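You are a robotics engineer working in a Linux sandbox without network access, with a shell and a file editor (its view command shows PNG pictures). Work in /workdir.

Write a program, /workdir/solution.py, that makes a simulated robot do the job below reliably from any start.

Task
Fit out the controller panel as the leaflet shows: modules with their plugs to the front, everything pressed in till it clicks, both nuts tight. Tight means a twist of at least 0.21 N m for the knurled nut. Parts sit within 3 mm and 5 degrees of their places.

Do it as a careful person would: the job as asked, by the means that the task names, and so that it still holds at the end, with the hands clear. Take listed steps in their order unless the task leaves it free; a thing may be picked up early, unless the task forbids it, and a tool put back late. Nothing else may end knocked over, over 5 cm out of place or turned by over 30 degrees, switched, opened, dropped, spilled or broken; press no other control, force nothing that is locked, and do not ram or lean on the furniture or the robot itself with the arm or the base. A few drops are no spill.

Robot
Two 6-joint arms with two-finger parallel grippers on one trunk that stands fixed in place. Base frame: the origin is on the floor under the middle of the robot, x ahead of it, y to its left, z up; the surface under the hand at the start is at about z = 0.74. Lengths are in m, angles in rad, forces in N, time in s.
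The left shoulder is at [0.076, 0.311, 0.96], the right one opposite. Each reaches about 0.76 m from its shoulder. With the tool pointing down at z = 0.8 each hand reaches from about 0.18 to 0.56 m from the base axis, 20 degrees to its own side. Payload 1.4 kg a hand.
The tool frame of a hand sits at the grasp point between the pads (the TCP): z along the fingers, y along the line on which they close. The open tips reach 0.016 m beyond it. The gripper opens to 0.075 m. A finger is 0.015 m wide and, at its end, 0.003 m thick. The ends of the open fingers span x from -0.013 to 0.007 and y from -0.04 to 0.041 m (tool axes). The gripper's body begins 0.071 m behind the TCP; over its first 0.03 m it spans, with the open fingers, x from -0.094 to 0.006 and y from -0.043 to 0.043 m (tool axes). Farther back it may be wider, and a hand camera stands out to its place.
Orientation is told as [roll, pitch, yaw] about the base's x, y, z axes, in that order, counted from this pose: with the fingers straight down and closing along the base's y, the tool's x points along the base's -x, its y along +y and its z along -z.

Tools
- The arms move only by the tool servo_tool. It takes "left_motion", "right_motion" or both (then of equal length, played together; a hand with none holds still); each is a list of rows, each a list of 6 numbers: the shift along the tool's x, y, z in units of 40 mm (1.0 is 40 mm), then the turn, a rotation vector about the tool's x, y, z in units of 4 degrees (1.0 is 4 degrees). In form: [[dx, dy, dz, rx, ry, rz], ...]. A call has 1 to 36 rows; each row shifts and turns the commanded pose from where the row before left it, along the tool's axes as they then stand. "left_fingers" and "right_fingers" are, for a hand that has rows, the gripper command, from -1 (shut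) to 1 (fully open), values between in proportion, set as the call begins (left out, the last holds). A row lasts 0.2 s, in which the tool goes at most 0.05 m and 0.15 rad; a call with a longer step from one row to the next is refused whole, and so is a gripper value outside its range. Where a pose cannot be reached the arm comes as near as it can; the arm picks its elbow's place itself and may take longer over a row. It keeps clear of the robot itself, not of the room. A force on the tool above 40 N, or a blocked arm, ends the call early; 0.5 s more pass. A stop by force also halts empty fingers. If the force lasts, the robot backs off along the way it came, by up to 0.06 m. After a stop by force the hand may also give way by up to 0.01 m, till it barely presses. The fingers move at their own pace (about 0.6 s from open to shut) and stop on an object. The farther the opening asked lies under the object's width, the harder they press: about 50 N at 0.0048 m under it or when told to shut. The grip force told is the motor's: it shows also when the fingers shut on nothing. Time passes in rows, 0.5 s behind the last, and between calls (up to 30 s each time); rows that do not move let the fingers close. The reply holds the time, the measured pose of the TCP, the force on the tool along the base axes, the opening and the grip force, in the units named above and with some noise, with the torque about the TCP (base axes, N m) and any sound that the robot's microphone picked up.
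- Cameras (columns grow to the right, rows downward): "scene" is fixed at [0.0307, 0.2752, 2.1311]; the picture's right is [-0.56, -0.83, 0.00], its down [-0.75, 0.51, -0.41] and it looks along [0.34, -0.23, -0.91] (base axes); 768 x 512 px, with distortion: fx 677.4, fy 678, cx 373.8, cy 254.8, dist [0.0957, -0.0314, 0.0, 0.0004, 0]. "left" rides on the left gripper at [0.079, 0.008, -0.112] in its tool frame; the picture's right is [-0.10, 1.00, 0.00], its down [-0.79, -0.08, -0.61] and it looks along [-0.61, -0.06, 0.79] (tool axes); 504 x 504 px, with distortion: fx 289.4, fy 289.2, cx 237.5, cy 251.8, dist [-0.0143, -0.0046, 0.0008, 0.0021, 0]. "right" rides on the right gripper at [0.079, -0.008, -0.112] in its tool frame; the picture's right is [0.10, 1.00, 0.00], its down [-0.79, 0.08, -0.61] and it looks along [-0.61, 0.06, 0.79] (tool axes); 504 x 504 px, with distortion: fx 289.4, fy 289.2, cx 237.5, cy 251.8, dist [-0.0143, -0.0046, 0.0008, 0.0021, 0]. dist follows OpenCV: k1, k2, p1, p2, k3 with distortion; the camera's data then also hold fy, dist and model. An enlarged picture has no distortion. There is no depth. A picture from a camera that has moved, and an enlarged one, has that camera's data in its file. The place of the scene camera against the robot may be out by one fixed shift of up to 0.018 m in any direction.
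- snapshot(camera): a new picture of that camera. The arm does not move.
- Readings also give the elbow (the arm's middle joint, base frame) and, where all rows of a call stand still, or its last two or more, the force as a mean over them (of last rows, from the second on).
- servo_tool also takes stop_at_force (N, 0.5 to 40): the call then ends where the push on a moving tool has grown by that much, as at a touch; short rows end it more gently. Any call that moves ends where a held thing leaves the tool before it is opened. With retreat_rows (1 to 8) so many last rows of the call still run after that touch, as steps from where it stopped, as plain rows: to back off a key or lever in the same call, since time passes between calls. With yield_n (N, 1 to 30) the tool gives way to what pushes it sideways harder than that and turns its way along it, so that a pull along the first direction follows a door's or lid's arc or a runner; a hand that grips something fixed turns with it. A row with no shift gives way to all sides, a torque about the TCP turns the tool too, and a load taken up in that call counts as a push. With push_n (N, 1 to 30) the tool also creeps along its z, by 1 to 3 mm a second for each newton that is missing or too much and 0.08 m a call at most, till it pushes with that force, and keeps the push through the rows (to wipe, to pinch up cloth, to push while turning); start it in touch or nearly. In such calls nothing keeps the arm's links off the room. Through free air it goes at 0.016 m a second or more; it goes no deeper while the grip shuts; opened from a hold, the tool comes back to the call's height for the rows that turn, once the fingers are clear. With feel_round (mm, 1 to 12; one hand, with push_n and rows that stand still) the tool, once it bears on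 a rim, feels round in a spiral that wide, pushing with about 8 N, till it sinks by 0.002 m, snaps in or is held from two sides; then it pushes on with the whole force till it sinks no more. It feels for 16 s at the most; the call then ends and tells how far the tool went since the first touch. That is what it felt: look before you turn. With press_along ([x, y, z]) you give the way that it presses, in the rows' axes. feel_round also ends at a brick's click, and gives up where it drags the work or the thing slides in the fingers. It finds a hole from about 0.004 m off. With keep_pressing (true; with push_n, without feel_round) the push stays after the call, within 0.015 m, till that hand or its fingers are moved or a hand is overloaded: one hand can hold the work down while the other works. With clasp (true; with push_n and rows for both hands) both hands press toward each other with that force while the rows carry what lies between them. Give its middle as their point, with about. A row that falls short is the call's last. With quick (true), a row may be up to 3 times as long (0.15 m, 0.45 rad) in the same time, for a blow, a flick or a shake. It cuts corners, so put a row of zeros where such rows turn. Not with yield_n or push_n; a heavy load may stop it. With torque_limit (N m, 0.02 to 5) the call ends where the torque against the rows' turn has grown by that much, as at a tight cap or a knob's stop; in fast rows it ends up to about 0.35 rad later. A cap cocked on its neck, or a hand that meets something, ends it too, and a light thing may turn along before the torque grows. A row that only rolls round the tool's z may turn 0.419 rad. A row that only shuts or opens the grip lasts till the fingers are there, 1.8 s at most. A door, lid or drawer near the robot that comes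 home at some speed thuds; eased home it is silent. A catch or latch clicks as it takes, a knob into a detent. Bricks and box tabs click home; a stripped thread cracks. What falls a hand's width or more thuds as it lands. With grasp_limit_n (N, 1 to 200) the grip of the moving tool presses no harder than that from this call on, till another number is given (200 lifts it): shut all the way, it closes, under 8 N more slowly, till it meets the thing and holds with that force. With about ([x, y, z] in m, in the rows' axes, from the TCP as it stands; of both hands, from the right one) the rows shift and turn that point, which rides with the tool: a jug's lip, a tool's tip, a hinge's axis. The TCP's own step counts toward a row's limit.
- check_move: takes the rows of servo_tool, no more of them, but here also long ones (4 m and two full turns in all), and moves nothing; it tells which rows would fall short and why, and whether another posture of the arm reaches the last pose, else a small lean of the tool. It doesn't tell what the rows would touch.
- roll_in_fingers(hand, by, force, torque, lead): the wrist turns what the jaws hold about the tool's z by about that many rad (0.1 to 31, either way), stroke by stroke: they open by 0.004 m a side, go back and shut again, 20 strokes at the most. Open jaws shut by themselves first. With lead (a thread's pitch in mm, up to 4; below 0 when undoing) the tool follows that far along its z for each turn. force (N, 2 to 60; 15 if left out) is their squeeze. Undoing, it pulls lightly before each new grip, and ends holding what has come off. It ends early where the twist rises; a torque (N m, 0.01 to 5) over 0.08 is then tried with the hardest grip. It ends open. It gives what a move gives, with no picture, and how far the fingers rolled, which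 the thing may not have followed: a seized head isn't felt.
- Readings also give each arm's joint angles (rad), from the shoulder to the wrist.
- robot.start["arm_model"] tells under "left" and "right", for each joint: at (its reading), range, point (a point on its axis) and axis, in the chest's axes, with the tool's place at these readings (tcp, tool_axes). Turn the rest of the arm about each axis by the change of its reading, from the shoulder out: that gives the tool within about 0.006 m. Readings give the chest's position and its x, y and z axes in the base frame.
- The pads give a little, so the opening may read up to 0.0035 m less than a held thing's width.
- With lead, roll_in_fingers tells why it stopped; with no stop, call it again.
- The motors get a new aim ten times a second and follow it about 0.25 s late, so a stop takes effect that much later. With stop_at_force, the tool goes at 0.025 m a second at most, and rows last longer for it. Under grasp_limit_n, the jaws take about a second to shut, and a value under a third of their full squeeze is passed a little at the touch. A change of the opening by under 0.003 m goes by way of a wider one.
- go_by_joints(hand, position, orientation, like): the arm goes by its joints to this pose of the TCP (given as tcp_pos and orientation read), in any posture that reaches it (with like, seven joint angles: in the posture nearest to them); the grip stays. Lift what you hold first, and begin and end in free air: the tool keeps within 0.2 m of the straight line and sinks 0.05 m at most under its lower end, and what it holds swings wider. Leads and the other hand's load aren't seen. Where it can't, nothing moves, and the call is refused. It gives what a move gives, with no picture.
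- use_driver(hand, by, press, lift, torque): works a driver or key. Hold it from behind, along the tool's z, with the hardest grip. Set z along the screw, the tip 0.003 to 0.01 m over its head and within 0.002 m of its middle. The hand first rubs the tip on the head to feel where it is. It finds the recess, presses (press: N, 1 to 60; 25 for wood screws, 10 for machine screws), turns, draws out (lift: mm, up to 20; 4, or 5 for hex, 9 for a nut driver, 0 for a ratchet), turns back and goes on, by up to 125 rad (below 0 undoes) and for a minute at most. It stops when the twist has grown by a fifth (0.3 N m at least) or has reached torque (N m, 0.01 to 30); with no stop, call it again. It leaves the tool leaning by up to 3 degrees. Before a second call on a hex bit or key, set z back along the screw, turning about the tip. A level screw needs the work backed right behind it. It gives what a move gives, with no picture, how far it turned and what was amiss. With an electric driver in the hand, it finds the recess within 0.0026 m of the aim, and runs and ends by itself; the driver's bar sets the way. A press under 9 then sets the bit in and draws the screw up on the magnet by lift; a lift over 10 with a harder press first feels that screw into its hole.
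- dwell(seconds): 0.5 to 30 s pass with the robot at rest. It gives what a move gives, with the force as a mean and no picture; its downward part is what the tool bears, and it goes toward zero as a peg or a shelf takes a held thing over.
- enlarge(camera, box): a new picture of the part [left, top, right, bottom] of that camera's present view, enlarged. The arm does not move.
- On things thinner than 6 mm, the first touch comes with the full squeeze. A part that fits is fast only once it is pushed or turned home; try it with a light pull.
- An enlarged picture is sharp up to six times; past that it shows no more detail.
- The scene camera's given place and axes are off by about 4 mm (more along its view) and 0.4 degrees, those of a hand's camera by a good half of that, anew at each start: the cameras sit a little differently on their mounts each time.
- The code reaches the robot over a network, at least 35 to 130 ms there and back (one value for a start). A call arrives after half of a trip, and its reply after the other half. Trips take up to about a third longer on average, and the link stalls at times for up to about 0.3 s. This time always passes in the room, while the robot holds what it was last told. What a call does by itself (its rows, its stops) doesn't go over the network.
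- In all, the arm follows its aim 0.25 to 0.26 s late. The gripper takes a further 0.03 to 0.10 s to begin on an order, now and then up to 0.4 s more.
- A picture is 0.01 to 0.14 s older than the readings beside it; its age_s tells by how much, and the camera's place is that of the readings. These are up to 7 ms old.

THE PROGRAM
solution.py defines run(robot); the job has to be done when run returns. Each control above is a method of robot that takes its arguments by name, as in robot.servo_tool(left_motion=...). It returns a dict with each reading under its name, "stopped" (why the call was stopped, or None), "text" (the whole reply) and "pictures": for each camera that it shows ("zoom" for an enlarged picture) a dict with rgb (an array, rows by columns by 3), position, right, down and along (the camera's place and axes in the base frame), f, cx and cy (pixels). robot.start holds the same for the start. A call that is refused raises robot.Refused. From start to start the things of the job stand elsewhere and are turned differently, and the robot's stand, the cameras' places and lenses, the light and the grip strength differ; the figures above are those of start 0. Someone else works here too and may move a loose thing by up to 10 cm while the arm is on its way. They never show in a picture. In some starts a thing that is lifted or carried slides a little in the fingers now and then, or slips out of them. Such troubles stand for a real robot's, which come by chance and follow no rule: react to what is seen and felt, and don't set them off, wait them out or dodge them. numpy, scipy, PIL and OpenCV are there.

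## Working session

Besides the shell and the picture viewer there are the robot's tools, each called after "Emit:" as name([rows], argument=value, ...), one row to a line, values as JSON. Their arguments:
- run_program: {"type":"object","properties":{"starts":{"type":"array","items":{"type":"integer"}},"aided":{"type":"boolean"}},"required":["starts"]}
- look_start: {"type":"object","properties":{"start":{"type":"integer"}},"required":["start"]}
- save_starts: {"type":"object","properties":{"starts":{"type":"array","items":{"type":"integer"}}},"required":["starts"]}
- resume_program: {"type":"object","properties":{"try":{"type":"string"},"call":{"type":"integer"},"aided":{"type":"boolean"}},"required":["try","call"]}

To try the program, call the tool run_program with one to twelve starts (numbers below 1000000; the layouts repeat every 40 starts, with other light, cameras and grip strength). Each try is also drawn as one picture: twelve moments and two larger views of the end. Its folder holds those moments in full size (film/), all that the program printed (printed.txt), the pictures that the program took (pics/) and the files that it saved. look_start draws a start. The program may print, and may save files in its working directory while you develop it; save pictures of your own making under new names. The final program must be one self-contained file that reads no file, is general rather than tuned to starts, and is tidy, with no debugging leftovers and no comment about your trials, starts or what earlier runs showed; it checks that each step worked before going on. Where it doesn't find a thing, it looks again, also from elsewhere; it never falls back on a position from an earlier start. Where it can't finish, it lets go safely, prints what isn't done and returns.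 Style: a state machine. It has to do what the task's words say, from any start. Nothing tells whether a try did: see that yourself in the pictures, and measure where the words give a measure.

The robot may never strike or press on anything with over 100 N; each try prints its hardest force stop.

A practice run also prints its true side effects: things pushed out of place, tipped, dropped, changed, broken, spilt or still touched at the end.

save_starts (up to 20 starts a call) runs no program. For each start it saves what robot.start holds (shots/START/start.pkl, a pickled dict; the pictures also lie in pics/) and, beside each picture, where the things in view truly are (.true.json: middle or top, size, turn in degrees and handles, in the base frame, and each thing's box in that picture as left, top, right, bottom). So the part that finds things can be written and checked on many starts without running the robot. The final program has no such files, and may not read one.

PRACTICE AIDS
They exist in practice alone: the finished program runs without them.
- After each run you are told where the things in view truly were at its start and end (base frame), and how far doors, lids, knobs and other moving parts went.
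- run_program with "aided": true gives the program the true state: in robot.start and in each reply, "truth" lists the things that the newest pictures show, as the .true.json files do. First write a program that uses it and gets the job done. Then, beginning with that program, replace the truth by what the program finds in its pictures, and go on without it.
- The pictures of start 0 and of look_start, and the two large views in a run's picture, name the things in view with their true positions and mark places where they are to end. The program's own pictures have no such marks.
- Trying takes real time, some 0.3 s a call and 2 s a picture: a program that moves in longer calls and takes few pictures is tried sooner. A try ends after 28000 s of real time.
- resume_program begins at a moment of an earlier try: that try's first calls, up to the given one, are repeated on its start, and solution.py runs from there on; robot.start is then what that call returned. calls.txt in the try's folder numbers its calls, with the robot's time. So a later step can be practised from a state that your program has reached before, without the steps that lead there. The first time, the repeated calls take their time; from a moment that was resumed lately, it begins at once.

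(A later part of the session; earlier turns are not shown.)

```bash
cd /workdir && cat src/c_parts.py src/d_arm.py
```

```text
# ---------------------------------------------------------------- the things of the job (mm)

PAINT = {
    "grey": (115, 122, 128), "white": (215, 218, 218), "yellow": (200, 175, 40), "blue": (45, 90, 185),
    "red": (175, 50, 48), "orange": (220, 125, 45), "teal": (40, 150, 158), "green": (60, 155, 72),
    "black": (46, 47, 50), "socket": (75, 72, 72), "plate": (185, 180, 165), "steel": (155, 158, 155),
    "brass": (182, 143, 47), "paper": (215, 215, 210),
}

# The panel's frame lies in the middle of its plate, on the table, with x pointing away from the robot.
BAYS = [(43.5, 62.3 - 31.15 * i, 16.0) for i in range(5)]
RELAY_SOCKETS = [(-46.6, 96.2 - 30.0 * i, 19.4) for i in range(4)]
FUSE_HOLDERS = [(-46.6, -72.0 - 25.9 * i, 21.4) for i in range(3)]
STUDS = [(-46.6, 128.0), (-46.6, -26.0)]
STUD_SHOULDER = 54.1
STUD_TOP = 78.0


def panel_shape():
    shape = Shape().box(around(1, 84), around(0, 154), (0, 3), PAINT["plate"], creases=False)
    shape.box((7.4, 79.2), around(0, 83.8), (3, BAYS[0][2]), PAINT["black"])
    for x, y, z in BAYS:
        shape.opening(rectangle(around(x, 23.1), around(y, 11.25)), z, PAINT["black"])
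    for x, y, z in RELAY_SOCKETS:
        shape.box(around(x, 22.9), around(y, 12.9), (3, z), PAINT["socket"])
        for side in (-1, 1):
            shape.opening(rectangle(around(x, 9.05), around(y + side * 6.5, 1.12)), z, PAINT["socket"])
    for x, y, z in FUSE_HOLDERS:
        shape.box(around(x, 19.8), around(y, 7.9), (3, z), PAINT["black"])
        for side in (-1, 1):
            shape.opening(rectangle(around(x + side * 7.95, 4.2), around(y, 0.92)), z, PAINT["black"])
    for side in (-1, 1):
        shape.box((21.1, 65.1), sorted((side * 101.0, side * 125.4)), (3, 29.5), PAINT["steel"])
        shape.box((21.1, 65.1), sorted((side * 125.4, side * 137.6)), (3, 29.5), PAINT["blue"])
    for x, y in STUDS:
        shape.prism(polygon(x, y, 7, 6), 3, STUD_SHOULDER, PAINT["steel"])
        shape.prism(polygon(x, y, 4, 16), STUD_SHOULDER, STUD_TOP, PAINT["steel"], smooth=True, creases=False)
    return shape


def module_shape(paint):
    shape = Shape().box(around(0, 28), around(0, 14), (10, 64), paint, radius=0.2)
    shape.box(around(0, 22.9), around(0, 11), (0, 10), PAINT["black"])
    return shape.opening(rectangle(around(-12, 9.25), around(0, 6.3)), 64, paint)


def plug_shape(paint):
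    shape = Shape().box(around(0, 12), around(0, 9), (7, 22), paint, radius=0.6)
    return shape.box(around(0, 9), around(0, 6), (0, 7), None)


def relay_shape(paint):
    shape = Shape().box(around(0, 13.8), around(0, 10.8), (10.5, 39.5), paint, radius=1.5)
    shape.box(around(0, 14), around(0, 11), (7.5, 10.5), PAINT["black"])
    for side in (-1, 1):
        shape.box(around(0, 8.7), around(side * 6.5, 0.8), (0, 7.5), None)
    return shape


def fuse_shape(paint):
    shape = Shape().box(around(0, 14.5), around(0, 4.5), (11, 32), paint, radius=0.9)
    for side in (-1, 1):
        shape.box(around(side * 7.95, 3.9), around(0, 0.6), (0, 11), None)
    return shape


class Kind:
    """A sort of part: its shape, whose frame lies under its middle, its size and the length of its foot."""

    def __init__(self, name, make, size, foot=0.0):
        self.name, self.make, self.size, self.foot = name, make, np.array(size, float), foot


MODULE = Kind("module", module_shape, (56, 28, 64), 10)
PLUG = Kind("plug", plug_shape, (24, 18, 22), 7)
RELAY = Kind("relay", relay_shape, (28, 21.6, 39.5), 7.5)
FUSE = Kind("fuse", fuse_shape, (29, 9, 32), 11)


def grip_on(kind, lean, ahead, depth):
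    """The tool's pose in an upright part's frame, with the fingertips so many mm under its top."""
    turned = leaning(0, lean)
    return shift(ahead, 0, kind.size[2] - depth) @ shift(*-apply(turned, FINGER_TIP)) @ turned


class Thing:
    """Something on the table, with its pose and the doubt about that pose as far as they are known."""

    def __init__(self, name, shape, loose=True):
        self.name, self.shape, self.loose = name, shape, loose
        self.pose = self.doubt = None

    def lies(self, pose, doubt):
        self.pose, self.doubt = pose, doubt
        return self


class Part(Thing):
    """A part to be fitted, with the thing that it goes into and its seat in that thing's frame."""

    def __init__(self, kind, colour, host, x, y, rim):
        super().__init__(f"{colour} {kind.name}", kind.make(PAINT[colour]))
        self.kind, self.colour, self.host = kind, colour, host
        self.seat = shift(x, y, rim - kind.foot)
        self.done = False

    @property
    def goal(self):
        return self.host.pose @ self.seat


def parts_list(panel):
    """The parts in the leaflet's order."""
    modules = [Part(MODULE, colour, panel, *bay)
               for colour, bay in zip(("grey", "white", "yellow", "blue", "red"), BAYS)]
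    plugs = [Part(PLUG, module.colour, module, -12, 0, MODULE.size[2]) for module in modules]
    relays = [Part(RELAY, colour, panel, *socket)
              for colour, socket in zip(("orange", "teal", "teal", "orange"), RELAY_SOCKETS)]
    fuses = [Part(FUSE, colour, panel, *holder) for colour, holder in zip(("yellow", "green", "red"), FUSE_HOLDERS)]
    return modules + plugs + relays + fuses


# ---------------------------------------------------------------- the gripper (mm, in the tool's frame)

FINGER_TIP = np.array([7.0, 0.0, 16.0])


@functools.lru_cache(maxsize=None)
def gripper_shape(opening, camera=True):
    """The gripper, with or without its camera, at an opening in whole millimetres."""
    shape = Shape()
    knee = [(7.2, 0, -11.3), (7.2, 7.5, -11.3), (-24, 0, -11.3), (-24, 7.5, -11.3)]
    tip = [(7, 0, 16), (7, 2.9, 16), (-3.8, 0, 16), (-3.8, 2.9, 16), (-15, 0, 3.7), (-15, 5, 3.7)]
    root = [(7.2, 0, -66), (7.2, 26, -66), (7.2, 26, -55), (-42, 0, -40), (-75, 0, -66), (-75, 26, -66)]
    for side, piece in itertools.product((-1, 1), (tip + knee, knee + root)):
        shape.hull([(x, side * (y + opening / 2), z) for x, y, z in piece])
    shape.box((-94, 8), around(0, 45), (-101, -64), None)
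    shape.box((-80, -8), around(0, 36), (-190, -101), None)
    if not camera:
        return shape
    shape.box((-8, 70), around(0, 12), (-135, -105), None)
    cube = np.array(list(itertools.product((-14, 14), (-22, 22), (-26, 2))))
    return shape.hull(cube @ turn([0, -37.6 * DEG, 0]).T + (79, 0, -112))


def finger_edges(opening):
    """Those edges of the two fingers that the hand's camera sees."""
    shape = Shape()
    outline = np.array([(-41.6, 0, -40), (-14.9, 0, 3.7), (-3.75, 0, 15.8), (7, 0, 16), (7, 2.84, 16),
                        (7.2, 7.5, -11.3), (7.2, 25.7, -55)]) * MM
    for side in (-1, 1):
        line = (outline + (0, opening / 2, 0)) * (1, side, 1)
        for i, ends in enumerate(zip(line, line[1:])):
            face = (0, -side, 0) if i < 3 else (1, 0, 0)
            shape.edge(*ends[::-side], face, face, PAINT["black"], 0, True)
    return shape


# ---------------------------------------------------------------- the arms

JOINTS = [0, 1, 3, 4, 5, 6]
STIFFNESS = np.array([80.0, 80.0, 80.0, 10.0, 10.0, 10.0])
FULL_OPENING = 75.0


class Chain:
    """The kinematics of one arm, for one posture or for many at a time."""

    def __init__(self, model, chest):
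        self.zero = np.array(model["at"])[JOINTS]
        self.low, self.high = np.array(model["range"])[JOINTS].T
        self.points = apply(chest, np.array(model["point"])[JOINTS])
        self.axes = unit(np.array(model["axis"])[JOINTS] @ chest[:3, :3].T)
        self.tool = chest @ frame(model["tcp"], Rotation.from_matrix(np.transpose(model["tool_axes"])).as_matrix())
        self.twists = np.zeros((6, 4, 4))
        self.twists[:, :3, :3] = np.cross(np.eye(3), self.axes[:, None, :])
        self.twists[:, :3, 3] = np.cross(self.points, self.axes)

    def forward(self, q):
        """The tool's pose, a point on each joint's axis, and these axes."""
        angles = (q - self.zero)[..., None, None]
        steps = np.eye(4) + np.sin(angles) * self.twists + (1 - np.cos(angles)) * (self.twists @ self.twists)
        T = np.broadcast_to(np.eye(4), steps.shape[:-3] + (4, 4))
        points, axes = [], []
        for i in range(6):
            points.append(T[..., :3, :3] @ self.points[i] + T[..., :3, 3])
            axes.append(T[..., :3, :3] @ self.axes[i])
            T = T @ steps[..., i, :, :]
        return T @ self.tool, np.stack(points, -2), np.stack(axes, -2)

    def pose(self, q):
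        return self.forward(q)[0]

    def jacobian(self, q, point):
        _, points, axes = self.forward(q)
        return np.c_[np.cross(axes, point - points), axes].T

    def inverse(self, goals, q):
        """The postures nearest to the goals, and by how much they miss."""
        q = np.broadcast_to(q, goals.shape[:-2] + (6,)).copy()
        for _ in range(40):
            T, points, axes = self.forward(q)
            twist = Rotation.from_matrix(goals[..., :3, :3] @ np.swapaxes(T[..., :3, :3], -1, -2)).as_rotvec()
            miss = np.concatenate([goals[..., :3, 3] - T[..., :3, 3], 0.2 * twist], -1)
            if np.abs(miss).max() < 2e-6:
                break
            columns = np.concatenate([np.cross(axes, T[..., None, :3, 3] - points), 0.2 * axes], -1)
            normal = columns @ np.swapaxes(columns, -1, -2) + 1e-4 * np.eye(6)
            step = np.linalg.solve(normal, columns @ miss[..., None])[..., 0]
            q = np.clip(q + step / np.maximum(1, np.abs(step).max(-1, keepdims=True) / 0.35), self.low, self.high)
        return q, np.linalg.norm(miss, axis=-1)

    def slack(self, q):
        """How far (rad) a posture is from the joints' ends and from a straight elbow."""
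        _, points, _ = self.forward(q)
        upper, lower = (unit(points[..., i + 1, :] - points[..., i, :]) for i in (1, 2))
        bend = np.arccos(np.clip((upper * lower).sum(-1), -1, 1)) * np.sign(upper[..., 2] - lower[..., 2])
        return np.minimum(np.minimum(q - self.low, self.high - q).min(-1), (bend - 0.3) / 2)

    def levers(self, q):
        """How hard the arm's weight bears on each joint, in rough measure."""
        _, points, axes = self.forward(q)
        masses = np.stack([points[..., 2, :], points[..., 3, :], self.pose(q)[..., :3, 3]], -2)
        weights = np.array([[0, 0, 0], [1, 1.6, 0.5], [0, 1.6, 0.5], [0, 0, 2], [0, 0, 2], [0, 0, 2]])
        arms = masses[..., None, :, :] - points[..., :, None, :]
        return (np.cross(axes[..., :, None, :], arms)[..., 2] * weights).sum(-1)


class Arm:
    """Drives one arm through its soft, sticky joints and tracks how far it truly lies from its readings."""

    def __init__(self, robot, side):
        self.robot, self.side = robot, side
        start = robot.start
        self.chain = Chain(start["arm_model"][side], frame(start["chest position"]))
        self.q = self.chain.zero
        self.sense = np.zeros(6)
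        self.take(start)
        self.aim = self.q.copy()
        # For each joint: how far it rests from its aim, and how far it trails that aim when it moves.
        self.lag = np.c_[np.zeros(6), [5, 16, 13, 12, 8, 7]] * 1e-3
        self.lag_doubt = np.array([np.diag([8e-3, 0.4 * width]) ** 2 for width in self.lag[:, 1]])
        # The errors of the readings: each joint's offset, play and sag, then a shift of the whole arm.
        self.errors = np.zeros(21)
        self.doubt = np.diag(np.r_[[20, 25, 25, 50, 50, 50], [3, 1, 1, 2, 3, 3], [0, 15, 15, 30, 20, 0],
                                   [12, 12, 4]] * 1e-3) ** 2

    def take(self, reply):
        """Notes the readings of a reply."""
        self.reply = reply
        turned = Rotation.from_euler("xyz", self.reading("orientation")).as_matrix()
        q, _ = self.chain.inverse(frame(self.reading("tcp_pos"), turned @ TOOL_DOWN),
                                  self.reading("joint angles")[JOINTS])
        self.sense = np.clip(self.sense + (q - self.q) / 2.5e-3, -1, 1)
        self.q = q

    def reading(self, name):
        return np.array(self.reply[f"{self.side}_{name}"], float)

    @property
    def opening(self):
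        return float(self.reading("opening")) / MM

    def offsets(self, q, sense):
        offset, play, sag = self.errors[:18].reshape(3, 6)
        return offset + play * sense + sag * self.chain.levers(q)

    def pose_at(self, q, sense):
        return frame(self.errors[18:]) @ self.chain.pose(q + self.offsets(q, sense))

    @property
    def pose(self):
        """Where the tool truly is."""
        return self.pose_at(self.q, self.sense)

    def solve(self, goals, sense=0.0, near=None):
        """The readings at which the tool would truly be at the goals, and how easily it gets there."""
        near = self.q if near is None else near
        true, miss = self.chain.inverse(frame(-self.errors[18:]) @ goals, near + self.offsets(near, sense))
        q = true - self.offsets(true - self.offsets(true, sense), sense)
        return q, np.where(miss < 0.5 * MM, self.chain.slack(q), -1.0)

    def sensitivity(self, point):
        """How the errors move what the hand carries at this point."""
        jacobian = self.chain.jacobian(self.q + self.offsets(self.q, self.sense), point - self.errors[18:])
        return np.hstack([jacobian, jacobian * self.sense, jacobian * self.chain.levers(self.q), np.eye(6, 3)])

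    def doubt_at(self, point):
        slopes = self.sensitivity(point)
        return slopes @ self.doubt @ slopes.T

    def correct(self, thing, fit, point):
        """Shares the gap between where a thing was expected and where it was seen between arm and thing."""
        seen = inv(self.pose) @ fit.pose
        own = apply(inv(thing.pose), point)
        slopes = self.sensitivity(point)
        before = slopes @ self.doubt @ slopes.T + thing.doubt
        gain = self.doubt @ slopes.T @ np.linalg.inv(before)
        left = thing.doubt @ np.linalg.inv(before)
        miss = np.r_[apply(fit.pose, own) - point, gap(thing.pose, fit.pose)[3:]]
        thing.pose = nudged(thing.pose, left @ miss, point) if thing.loose else thing.pose
        for _ in range(3):
            now = self.pose @ seen
            self.errors -= gain @ np.r_[apply(now, own) - apply(thing.pose, own), gap(thing.pose, now)[3:]]
        self.doubt = self.doubt - gain @ (before - fit.doubt) @ gain.T
        if thing.loose:
            thing.pose = self.pose @ seen
            thing.doubt = thing.doubt - left @ (before - fit.doubt) @ left.T

    def bend(self, q, force, point, torque=(0, 0, 0)):
        """How far the aim must lie beyond a posture for the tool to push with this force at a point."""
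        return self.chain.jacobian(q, point).T @ np.r_[force, torque] / STIFFNESS

    def aims_for(self, postures):
        """Aims that lead the joints through the postures, each ahead by its joint's friction."""
        rest, width = self.lag.T
        lead = np.clip((self.aim - self.q - rest) / width, -1, 1)
        aims, last = [], self.q
        for q in postures:
            lead = np.clip(lead + (q - last) / 0.8e-3, -1, 1)
            aims.append(q + rest + width * lead)
            last = q
        return np.array(aims)

    def send(self, aims, opening=None, still=0, **options):
        """Plays the aims, one a row, in as few calls as may be."""
        rows, at = [], self.chain.pose(self.aim)
        for goal in self.chain.pose(np.reshape(aims, (-1, 6))):
            step = gap(at, goal)
            pieces = 1 + int(max(np.linalg.norm(step[:3]) / 0.048, np.linalg.norm(step[3:]) / 0.145))
            for piece in [between(at, goal, (i + 1) / pieces) for i in range(pieces)]:
                local = inv(at) @ piece
                rows.append(np.r_[local[:3, 3] / 0.04, turn_of(local[:3, :3]) / (4 * DEG)].tolist())
                at = piece
        rows += [[0.0] * 6] * still
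        if opening is not None:
            options[f"{self.side}_fingers"] = float(np.clip(2 * opening / FULL_OPENING - 1, -1, 1))
        before = self.q
        for first in range(0, len(rows), 36):
            self.take(self.robot.servo_tool(**{f"{self.side}_motion": rows[first:first + 36]}, **options))
            if self.reply["stopped"]:
                break
        self.aim = self.q + self.lag[:, 0] if self.reply["stopped"] else np.reshape(aims, (-1, 6))[-1]
        travel = np.abs(self.q - before).sum()
        self.doubt[:6, :6] += np.diag([1, 1, 1, 2, 2, 2]) ** 2 * (0.6e-3 ** 2 + 2e-3 ** 2 * travel)
        self.doubt[18:, 18:] += np.eye(3) * (0.1e-3 ** 2 + 0.6e-3 ** 2 * travel)
        self.lag_doubt[:, 0, 0] += 0.5e-3 ** 2 + 4e-3 ** 2 * travel

    def glide(self, poses, speed=1.0, opening=None, still=0):
        """Moves through free air along the poses, easing in and out, and learns how the joints trail."""
        poses = [self.pose] + list(poses)
        fine = [self.pose]
        for a, b in zip(poses, poses[1:]):
            step = gap(a, b)
            pieces = 1 + int(max(np.linalg.norm(step[:3]) / 0.02, np.linalg.norm(step[3:]) / 0.1))
            fine += [between(a, b, (i + 1) / pieces) for i in range(pieces)]
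        path, _ = self.solve(np.array(fine), self.sense)
        heading = np.clip(self.sense + (path[-1] - path[max(-3, -len(path))]) / 2.5e-3, -1, 1)
        path += np.linspace(0, 1, len(path))[:, None] * (self.offsets(self.q, self.sense) - self.offsets(self.q, heading))
        steps = np.array([gap(a, b) for a, b in zip(fine, fine[1:])])
        effort = np.maximum(np.linalg.norm(steps[:, :3], axis=1) / 0.04, np.linalg.norm(steps[:, 3:], axis=1) / 0.12)
        marks = np.r_[0, np.cumsum(effort + 1e-9)]
        count = int(np.ceil(marks[-1] / speed + 2 * min(1.0, 4 * marks[-1]) + 0.5))
        pace = np.minimum(np.minimum(np.arange(count) + 0.7, count - 0.6 - np.arange(count)), 2.0)
        at = np.cumsum(pace) / pace.sum() * marks[-1]
        postures = np.transpose([np.interp(at, marks, joint) for joint in path.T])
        tail = postures[-1] - np.vstack([self.q, postures])[max(-4, -count - 1)]
        self.send(self.aims_for(postures), opening, still)
        if not self.reply["stopped"]:
            self.learn_lag(tail)

    def learn_lag(self, tail):
        for joint in np.flatnonzero(np.abs(tail) > 6e-3):
            row = np.array([1.0, np.sign(tail[joint])])
            doubt = self.lag_doubt[joint]
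            gain = doubt @ row / (row @ doubt @ row + 2.5e-3 ** 2)
            self.lag[joint] += gain * np.clip(self.aim[joint] - self.q[joint] - row @ self.lag[joint], -0.02, 0.02)
            self.lag[joint, 1] = max(self.lag[joint, 1], 2e-3)
            self.lag_doubt[joint] = doubt - np.outer(gain, row @ doubt)
```

```bash
cd /workdir && cat src/e_hand.py xcommon.py x1.py devtail.py build.py
```

```text
# ---------------------------------------------------------------- the hands

CLEAR_Z = TABLE_Z + 0.105
SEEN = 0.55


class Hand(Arm):
    """An arm with its gripper and its camera, among the things on the table."""

    def __init__(self, robot, side, things):
        super().__init__(robot, side)
        self.things = things
        self.way = 1 if side == "left" else -1
        self.lens = Picture(robot.start["pictures"][side])
        self.mount = inv(self.chain.pose(self.q)) @ self.lens.pose
        self.load = self.hold = None

    # ------------------------------------------------------------ seeing

    def picture(self, points=None, margin=22):
        """A picture from the hand's camera: the whole view, or enlarged around the points."""
        if points is None:
            return Picture(self.robot.snapshot(camera=self.side)["pictures"][self.side], self.pose @ self.mount)
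        self.lens.pose = self.pose @ self.mount
        pixels = self.lens.project(points)
        low, high = pixels.min(0) - margin, pixels.max(0) + margin
        side = np.clip((high - low).max(), 110, self.lens.size.min())
        corner = np.clip((low + high - side) / 2, 0, self.lens.size - side)
        reply = self.robot.enlarge(camera=self.side, box=[int(v) for v in np.r_[corner, corner + side]])
        return Picture(reply["pictures"]["zoom"], self.pose @ self.mount, np.sqrt(self.lens.size.min() / side))

    def calibrate(self):
        """Finds how the camera truly sits on the hand from its view of the fingers."""
        doubt = doubt_of(2.5, 0.25)
        for opening in (FULL_OPENING, 30):
            self.grip(opening)
            edges = finger_edges(self.opening * MM)
            picture = self.picture(apply(self.pose, edges.table[:, :3]), 10)
            picture.pose = self.mount
            fit = find_pose([picture], edges, np.eye(4), doubt, picture.eye, good=1)
            if fit.score > SEEN:
                self.mount, doubt = inv(fit.pose) @ self.mount, fit.doubt + doubt_of(0.2, 0.02)

    def in_front(self, thing):
        """What may hide a part of the thing from the camera."""
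        pose = self.pose
        others = [(gripper_shape(round(self.opening), False), pose, 0.6 * MM)]
        for other in self.things:
            if other is self.load and other is not thing:
                others.append((other.shape, pose @ self.hold, 0.8 * MM))
            elif other is not thing and other.pose is not None:
                others.append((other.shape, other.pose, min(3 * MM, np.sqrt(other.doubt[0, 0])) - 0.2 * MM))
        return others

    def sight(self, thing, pictures, point=None):
        """Looks for a thing near its known pose and learns from it where the thing and the hand are."""
        point = thing.pose[:3, 3] if point is None else point
        for picture in pictures:
            picture.pose = self.pose @ self.mount
        doubt = self.doubt_at(point) + thing.doubt
        fit = find_pose(pictures, thing.shape, thing.pose, doubt, point, self.in_front(thing))
        if fit.score < SEEN:
            return False
        self.correct(thing, fit, point)
        return True

    def sight_load(self, pictures, doubt):
        """Finds how the load lies in the fingers."""
        pose = self.pose
        for picture in pictures:
            picture.pose = pose @ self.mount
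        fit = find_pose(pictures, self.load.shape, pose @ self.hold, doubt, pose[:3, 3], self.in_front(self.load))
        if fit.score < SEEN:
            return False
        self.hold = inv(pose) @ fit.pose
        return True

    # ------------------------------------------------------------ moving

    def grip(self, opening, **options):
        self.send(self.aim, opening, still=1, **options)

    def bodies(self, opening, hold=None):
        """The shapes that move with the tool, each with its pose in the tool's frame."""
        return [(gripper_shape(round(opening)), np.eye(4))] + ([(self.load.shape, self.hold)] if self.load else [])

    def room(self, pose, opening, ignore=(), enough=25 * MM):
        """How much room the gripper would have at this pose."""
        shape = gripper_shape(round(opening))
        least = apply(pose, shape.corners)[:, 2].min() - TABLE_Z + 6 * MM
        for thing in self.things:
            if thing.pose is not None and thing not in ignore:
                least = min(least, room_between(shape, pose, thing.shape, thing.pose, enough))
        return least

    def aloft(self, pose):
        """The pose, raised as far as needed for the gripper and its load to pass over all parts."""
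        lowest = min(apply(pose @ T, shape.corners)[:, 2].min() for shape, T in self.bodies(self.opening))
        return raised(pose, max(0.0, CLEAR_Z - lowest))

    def travel(self, goal, opening=None):
        """Goes up, across and down to the goal."""
        first, last = self.aloft(self.pose), self.aloft(goal)
        ends, _ = self.solve(np.array([first, last]))
        across = [self.aloft(self.pose_at(q, self.sense)) for q in np.linspace(*ends, 6)[1:-1]]
        self.glide([first] + across + [last, goal], opening=opening)

    def park(self):
        self.travel(frame((0.2, 0.42 * self.way, 0.9)) @ leaning(0.9 * self.way, -10 * DEG))
def from_truth(robot):
    panel = Thing('panel', panel_shape(), False).lies(frame([.574, .027, .74]), doubt_of(.15, .07))
    parts = parts_list(panel)
    T = robot.start['truth']; T = T['things'] if isinstance(T, dict) else T
    def P(t, z=.74): return frame([*t['centre'][:2], z]) @ yawed((t['yaw'] + 90) * DEG)
    D = doubt_of((2.5, 2.5, .3), (.3, .3, 3))
    for p, n in zip(parts, ('power', 'processor', 'safety', 'input', 'output')):
        for t in T:
            if t['name'].startswith(n): p.lies(P(t), D)
    for p in parts[5:10]: p.lies(frame([.48, dict(red=.249, white=.287, blue=.325, grey=.363, yellow=.401)[p.colour], .743]), D)
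    R = [t for t in T if 'relay' in t['name']]
    if len(R) == 4:
        for p, i in zip(parts[10:14], (0, 1, 3, 2)): p.lies(P(R[i]), D)
    for p in parts[14:17]: p.lies(frame([.565, dict(red=-.187, yellow=-.225, green=-.263)[p.colour], .743]), D)
    things = [panel] + parts
    return panel, parts, things
def tiles(robot):
    p = Picture(robot.snapshot(camera='scene')['pictures']['scene'])
    px = p.project(np.array([[x, y, .76] for x in (.3, .85) for y in (-.5, .5)]))
    lo, hi = np.clip(px.min(0), 0, p.size), np.clip(px.max(0), 0, p.size)
    w = 768 * p.focal[0] / np.linalg.norm(p.eye - [.57, 0, .74]) / 1300
    n = np.ceil((hi - lo) / [w * .85, w * .8 / 1.5]).astype(int)
    for x in np.linspace(lo[0], hi[0] - w, n[0]):
        for y in np.linspace(lo[1], hi[1] - w / 1.5, n[1]):
            robot.enlarge(camera='scene', box=[int(x), int(y), int(x + w), int(y + w / 1.5)])
def setup(robot, sides=HANDS, scene=False):
    panel, parts, things = from_truth(robot)
    H = {s: Hand(robot, s, things) for s in HANDS}
    for h in H.values(): h.park()
    if scene: tiles(robot)
    for s in sides:
        h = H[s]; m = h.mount; h.calibrate(); log(s, 'mount', md(gap(m, h.mount)))
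        for x, y, z, l in ((.47, .1 * h.way + .03, .93, 10), (.55, .03 * h.way + .03, .88, 35)):
            h.travel(frame([x, y, z]) @ leaning(0, l * DEG), 75); h.send(h.aim, still=3)
            h.sight(panel, [h.picture()])
        log(s, 'errors', h.errors * 1e3, 'lag', h.lag.T * 1e3)
        if len(sides) > 1: h.park()
    return panel, parts, H
def body(part, pose): return apply(pose, part.shape.corners)
def pick(h, part, lean, ahead, depth):
    G = grip_on(part.kind, lean * DEG, ahead, depth); w = part.kind.size[1]
    h.travel(raised(part.pose @ G, (depth + 22) * MM), w + 14); h.send(h.aim, still=2)
    if not h.sight(part, [h.picture()]): log('not seen', part.name); return False
    h.glide([raised(part.pose @ G, (depth + 3) * MM)], .5); h.sight(part, [h.picture(body(part, part.pose))])
    log('above: miss', md(gap(raised(part.pose @ G, (depth + 3) * MM), h.pose)))
    h.glide([part.pose @ G], .2); log('at grip: miss', md(gap(part.pose @ G, h.pose)))
    h.load, h.hold = part, inv(h.pose) @ part.pose; part.pose = None
    h.grip(0); h.send(h.aim, still=2); log('gripped', h.opening, h.reading('finger_force'))
    h.glide([raised(h.pose, 45 * MM)], .5); log('lifted', h.opening, h.reading('wrist_force'))
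    ok = h.sight_load([h.picture(body(part, h.pose @ h.hold))], doubt_of(2, 2))
    log('hold vs plan', md(gap(inv(h.hold), G)))
    return ok
def check(h, part, tag, load=True):
    pts = np.vstack([body(part, h.pose @ h.hold if load else part.pose), body(part, part.goal)])
    pics = [h.picture(pts, 40)]
    before = md(gap(part.goal, h.pose @ h.hold)) if load else None
    h.sight(part.host if not part.host.loose else part.host.host, pics, part.goal[:3, 3])
    if part.host.loose: h.sight(part.host, pics)
    if load: h.sight_load(pics, doubt_of(1, 1))
    else: h.sight(part, pics)
    log(tag, 'part-goal read', before, 'seen', md(gap(part.goal, h.pose @ h.hold if load else part.pose)), 'F', h.reading('wrist_force'), 'op', h.opening)
def hover(h, part, off=(0, 0)):
    f = part.kind.foot
    h.travel(raised(part.goal, (f + 25) * MM) @ inv(h.hold)); h.send(h.aim, still=2)
    h.sight(part.host if not part.host.loose else part.host.host, [h.picture()], part.goal[:3, 3])
    h.glide([raised(part.goal, (f + 14) * MM) @ inv(h.hold)], .3); check(h, part, 'hover14')
    h.glide([shift(*off) @ raised(part.goal, (f + 4) * MM) @ inv(h.hold)], .2); check(h, part, 'hover4')
def feel(h, part, push):
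    down = h.chain.pose(h.aim)[:3, :3].T @ -UP
    h.glide([raised(h.pose, -4 * MM)], .2); check(h, part, 'touch')
    r = h.robot.servo_tool(**{h.side + '_motion': [[0] * 6] * 3}, push_n=push, feel_round=3, press_along=[float(v) for v in down])
    h.take(r); h.aim = h.q + h.lag[:, 0]; check(h, part, 'felt')
def leave(h, part):
    part.lies(h.pose @ h.hold, doubt_of(1, 1)); h.load = None
    h.grip(part.kind.size[1] + 3); h.glide([raised(h.pose, 30 * MM)], .4); check(h, part, 'left', False)
def run(robot):
    panel, parts, H = setup(robot, scene=True)
    L, R = H['left'], H['right']
    for h, part, lean, ahead, depth in ((R, parts[14], 25, 0, 14), (R, parts[12], 40, 0, 13), (L, parts[0], 40, 0, 9), (L, parts[5], 40, 0, 11)):
        log('=====', part.name)
        if not pick(h, part, lean, ahead, depth): continue
        hover(h, part); feel(h, part, 20); leave(h, part)
        if part is parts[12]: h.park()
    L.park()


# ======== development instrumentation (not part of the final program)
import pickle as _pickle, time as _time, traceback as _tb
_LOG = open('log.txt', 'w'); _REC = []; _N = [0]; _T = [0.0]; _LOOKS = []
np.set_printoptions(precision=1, suppress=True, linewidth=220)
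def log(*a):
    print(f'[{_N[0]} {_T[0]:.0f}s]', *a, file=_LOG, flush=True)
def md(v): return np.r_[v[:3] * 1e3, v[3:] / DEG]
def pr(T): return np.r_[T[:3, 3] * 1e3, turn_of(T[:3, :3]) / DEG]
_STD = ('t:', 'left_', 'right_', 'chest ', 'left joints', 'right joints')
class Spy:
    def __init__(s, robot): s._r = robot; s.start = robot.start; s.Refused = robot.Refused
    def __getattr__(s, name):
        def call(**k):
            r = getattr(s._r, name)(**k); _N[0] += 1; _T[0] = r.get('t', _T[0])
            for shot in r.get('pictures', {}).values(): shot['call'] = _N[0]
            _REC.append((name, k, {a: b if a != 'pictures' else {c: {e: f for e, f in d.items() if e != 'rgb'} for c, d in b.items()} for a, b in r.items()}))
            extra = [l for l in r['text'].split('\n') if l and not l.startswith(_STD)]
            if (extra and name not in ('snapshot', 'enlarge')) or r['stopped']: log('   >>', name, r['stopped'], ' | '.join(extra)[:400])
            return r
        return call
_pinit = Picture.__init__
def _pi(self, shot, *a, **k):
    _pinit(self, shot, *a, **k); self.call = shot.get('call', 0)
Picture.__init__ = _pi
_find = find_pose
def find_pose(pictures, shape, guess, doubt, pivot, others=(), **k):
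    t = _time.process_time(); f = _find(pictures, shape, guess, doubt, pivot, others, **k)
    name = next((th.name for th in _THINGS if th.shape is shape), '?')
    own = apply(inv(guess), pivot)
    log(f'   fit#{len(_LOOKS)} {name} {f.score:.2f}/{f.count} d', md(np.r_[apply(f.pose, own) - pivot, gap(guess, f.pose)[3:]]), 'prior', md(np.sqrt(np.diag(doubt))), 'post', md(np.sqrt(np.diag(f.doubt))) if f.doubt is not None else None, f'{_time.process_time() - t:.1f}s')
    _LOOKS.append(dict(name=name, pics=[(p.call, p.pose.copy(), p.grain) for p in pictures], shape=(shape.solids, shape.edges), guess=guess, doubt=doubt, pivot=pivot, pose=f.pose, score=f.score, post=f.doubt, others=[(o.solids, T, s) for o, T, s in others]))
    return f
_correct = Arm.correct; _FIX = []
def _co(self, thing, fit, point):
    _FIX.append(dict(side=self.side, name=thing.name, q=self.q.copy(), sense=self.sense.copy(), seen=inv(self.pose) @ fit.pose, pose=thing.pose.copy(), post=fit.doubt, point=point, call=_N[0], aim=self.aim.copy()))
    return _correct(self, thing, fit, point)
Arm.correct = _co
_THINGS = []
_hinit = Hand.__init__
def _hi(self, robot, side, things):
    global _THINGS
    _THINGS = things; _hinit(self, robot, side, things)
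Hand.__init__ = _hi
_run = run
def run(robot):
    try: _run(Spy(robot))
    except Exception: log(_tb.format_exc()); print(_tb.format_exc()[-600:])
    finally: _pickle.dump(dict(start={a: b for a, b in robot.start.items() if a != 'pictures'}, rec=_REC, looks=_LOOKS, fix=_FIX), open('rec.pkl', 'wb'))
import sys,glob
src=''.join(open(f).read() for f in sorted(glob.glob('/workdir/src/[a-y]_*.py')))
for extra in sys.argv[1:]: src+='\n\n'+open(extra).read()
compile(src,'solution.py','exec');open('/workdir/solution.py','w').write(src);print(len(src.split('\n')),'lines')
```

View /workdir/start0/pics/000_scene.png

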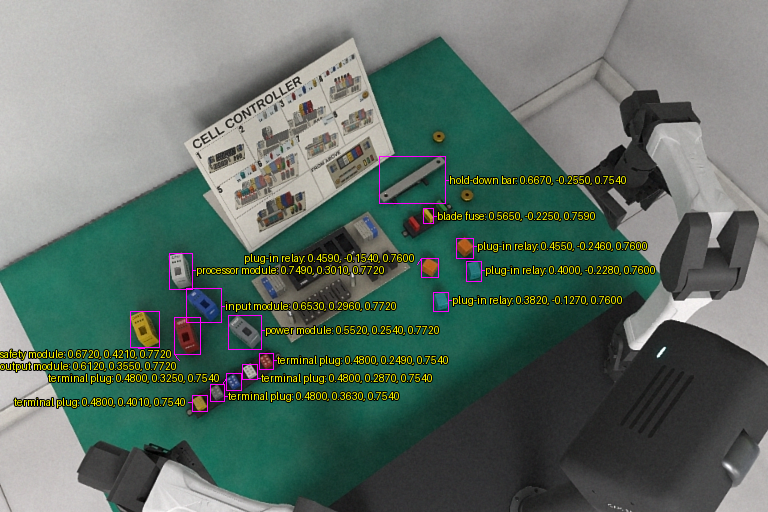

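```bash
cd /workdir && ls runs/008_start0 runs/008_start0/pics | head -80; cat an3.py; cat ov.py; cat dev.py; cat fake.py; cat mont.py
```

```text
runs/008_start0:
calls.txt
film
film.png
log.txt
pics
printed.txt
rec.pkl
solution.py

runs/008_start0/pics:
000_left.json
000_left.png
000_right.json
000_right.png
000_scene.json
000_scene.png
004_scene.json
004_scene.png
005_zoom.json
005_zoom.png
006_zoom.json
006_zoom.png
007_zoom.json
007_zoom.png
008_zoom.json
008_zoom.png
009_zoom.json
009_zoom.png
010_zoom.json
010_zoom.png
011_zoom.json
011_zoom.png
012_zoom.json
012_zoom.png
013_zoom.json
013_zoom.png
014_zoom.json
014_zoom.png
015_zoom.json
015_zoom.png
016_zoom.json
016_zoom.png
018_zoom.json
018_zoom.png
020_zoom.json
020_zoom.png
024_left.json
024_left.png
028_left.json
028_left.png
032_zoom.json
032_zoom.png
034_zoom.json
034_zoom.png
038_right.json
038_right.png
042_right.json
042_right.png
047_right.json
047_right.png
049_zoom.json
049_zoom.png
055_zoom.json
055_zoom.png
059_right.json
059_right.png
061_zoom.json
061_zoom.png
063_zoom.json
063_zoom.png
066_zoom.json
066_zoom.png
069_zoom.json
069_zoom.png
072_zoom.json
072_zoom.png
076_right.json
076_right.png
080_left.json
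from ov import *
np.set_printoptions(precision=0,formatter={'float':lambda v:f'{v:5.0f}'})
run=sys.argv[1];R=rec(run);side=sys.argv[2];lo,hi=map(int,sys.argv[3:5])
class Rb: start=R['start']
A=Arm(Rb,side);T=A.chain.pose(A.q);aim=A.q.copy()
for i,(n,k,r) in enumerate(R['rec']):
    rows=k.get(side+'_motion')
    if not rows: continue
    aims=[];a=aim
    for row in rows:
        T=T@frame(np.array(row[:3])*.04,turn(np.array(row[3:])*4*DEG));a=A.chain.inverse(T,a)[0];aims.append(a)
    q0=A.q;A.take(r)
    if r['stopped']: aims.append(A.q);T=A.chain.pose(A.q)
    if lo<=i+1<=hi: print(f'{i+1:3d} n{len(rows):2d} lag0',(aim-q0)*1e3,'daim',(aims[-1]-aim)*1e3,'dq',(A.q-q0)*1e3,'lag',(aims[-1]-A.q)*1e3,'lastrow',(aims[-1]-(aims[-2] if len(aims)>1 else aim))[1:4]*1e3)
    aim=aims[-1]
"""ov.py RUN look1 look2 ... : overlays of logged fits; 'c12' shows the picture of call 12"""
from dev import *
def rec(run): return pickle.load(open(f'/workdir/runs/{run}/rec.pkl','rb'))
_M={}
def shot(run,call):
    if run not in _M:
        calls=[i+1 for i,(n,k,r) in enumerate(rec(run)['rec']) if r.get('pictures')]
        files=sorted((f for f in glob.glob(f'/workdir/runs/{run}/pics/*.png') if '/000_' not in f),key=lambda f:int(os.path.basename(f).split('_')[0]))
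        _M[run]=dict(zip(calls[::-1],files[::-1]))
    return load(_M[run][call][:-4])
def mk(solids,edges=()):
    s=Shape();s.solids=list(solids);s.edges=list(edges);return s
def look(run,R,i):
    L=R['looks'][i]
    return [Picture(shot(run,c),T,g) for c,T,g in L['pics']],mk(*L['shape']),[(mk(s),T,k) for s,T,k in L['others']],L
if __name__=='__main__':
    ims=[];cols=4;scale=.75
    for a in sys.argv[1:]:
        if '_' in a: run=a;R=rec(run)
        elif a[0]=='s': scale=float(a[1:])
        elif a[0]=='n': cols=int(a[1:])
        elif a[0]=='c':
            im=(255*(shot(run,int(a[1:]))['rgb'][:,:,::-1]/255)**.75).astype(np.uint8).copy();cv2.putText(im,a,(5,20),0,.7,(255,255,255),2);ims.append(im)
        else:
            pics,S,O,L=look(run,R,int(a))
            for p in pics:
                im=overlay(p,[(S,L['pose'],O)],gain=.75);cv2.putText(im,f"{a} {L['name']} {L['score']:.2f}",(5,20),0,.7,(255,255,255),2);ims.append(im)
    mont(ims,min(cols,len(ims)),'/workdir/v/a.png',scale)
import json, pickle, glob, os, time, sys
_src=''.join(open(f).read() for f in sorted(glob.glob('/workdir/src/[a-y]_*.py')))
exec(compile(_src,'ALL','exec'))
open('/workdir/v/ALL.py','w').write(_src)
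from mont import mont
np.set_printoptions(precision=2,suppress=True,linewidth=200)
def load(path):
    c=json.load(open(path+'.json')); c['rgb']=cv2.imread(path+'.png')[:,:,::-1]; return c
def overlay(pic,items,scale=1,gain=1.0):
    im=np.clip(255*(pic.rgb[:,:,::-1]/255)**gain,0,255).astype(np.uint8).copy()
    if scale!=1: im=cv2.resize(im,None,fx=scale,fy=scale,interpolation=cv2.INTER_CUBIC)
    for it in items:
        shape,pose=it[:2]; others=it[2] if len(it)>2 else ()
        o=Outline(pic,shape,pose,others)
        if not len(o): continue
        o.measure(3,1.0); m,w=o.match(pose,1.8)
        for p,ww in zip(o.pixels,w):
            cv2.circle(im,tuple((((p+.5)*scale-.5)*16).round().astype(int).tolist()),14,(0,255,255) if ww>.3 else (255,0,255),-1,cv2.LINE_AA,4)
    return im
def pr(T): return np.r_[T[:3,3]*1e3,turn_of(T[:3,:3])/DEG]
def mmdeg(v): return np.r_[v[:3]*1e3,v[3:]/DEG]
def firmness(*a): return np.linalg.inv(doubt_of(*a))
"""A crude stand-in robot (no physics, start pictures only) to catch programming errors before a real try."""
import pickle,json,sys,os,numpy as np,copy
os.makedirs('/tmp/fake',exist_ok=True)
d=pickle.load(open('/workdir/shots/0/start.pkl','rb'));d['truth']=json.load(open('/workdir/shots/0/pics/000_scene.true.json'))['things']
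g={};exec(compile(open('/workdir/solution.py').read().replace("open('log.txt'","open('/tmp/fake/log.txt'"),'solution.py','exec'),g);os.chdir('/tmp/fake')
from scipy.spatial.transform import Rotation as Rot
class Robot:
    class Refused(Exception): pass
    def __init__(s):
        s.start=d;s.r={k:v for k,v in d.items()};s.A={h:g['Arm'](s,h) for h in ('left','right')};s.T={h:a.chain.pose(a.q) for h,a in s.A.items()}
    def reply(s,p={}):
        s.r['pictures']=p;s.r['text']='';return dict(s.r)
    def servo_tool(s,**k):
        for h,a in s.A.items():
            rows=k.get(h+'_motion',[]);assert len(rows)<=36
            for r in rows:
                r=np.array(r);assert np.linalg.norm(r[:3])*.04<=.05 and np.linalg.norm(r[3:])*4*np.pi/180<=.15
                s.T[h]=s.T[h]@g['frame'](r[:3]*.04,g['turn'](r[3:]*4*np.pi/180));s.r['t']+=.2
            a.q,m=a.chain.inverse(s.T[h],a.q)
            if m>1e-3: print('unreachable',h,m)
            s.r[h+'_tcp_pos']=s.T[h][:3,3];s.r[h+'_orientation']=Rot.from_matrix(s.T[h][:3,:3]@g['TOOL_DOWN']).as_euler('xyz');s.r[h+'_joint angles']=np.insert(a.q,2,0)
            if h+'_fingers' in k: s.r[h+'_opening']=.0375*(k[h+'_fingers']+1)
        s.r['t']+=.6
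        return s.reply()
    def snapshot(s,camera): return s.reply({camera:dict(d['pictures'][camera])})
    def enlarge(s,camera,box): return s.reply({'zoom':dict(d['pictures'][camera])})
g['SEEN']=-1
_f=g['_find']
def ff(pictures,shape,guess,doubt,pivot,others=(),**k):
    if len(sys.argv)>1:_f(pictures,shape,guess,doubt,pivot,others,**k)
    return g['Fit'](guess,1,100,doubt*.1)
g['_find']=ff
g['run'](Robot());print(os.popen('tail -3 /tmp/fake/log.txt').read())
import cv2, numpy as np, sys
def mont(ims, cols, out, scale=1):
    ims=[cv2.imread(i) if isinstance(i,str) else i for i in ims]
    h=max(i.shape[0] for i in ims); w=max(i.shape[1] for i in ims)
    rows=(len(ims)+cols-1)//cols
    M=np.zeros((rows*h,cols*w,3),np.uint8)
    for k,i in enumerate(ims):
        M[(k//cols)*h:(k//cols)*h+i.shape[0],(k%cols)*w:(k%cols)*w+i.shape[1]]=i
    if scale!=1: M=cv2.resize(M,None,fx=scale,fy=scale,interpolation=cv2.INTER_AREA if scale<1 else cv2.INTER_CUBIC)
    cv2.imwrite(out,M)
if __name__=='__main__':
    mont(sys.argv[4:],int(sys.argv[2]),sys.argv[1],float(sys.argv[3]))
```

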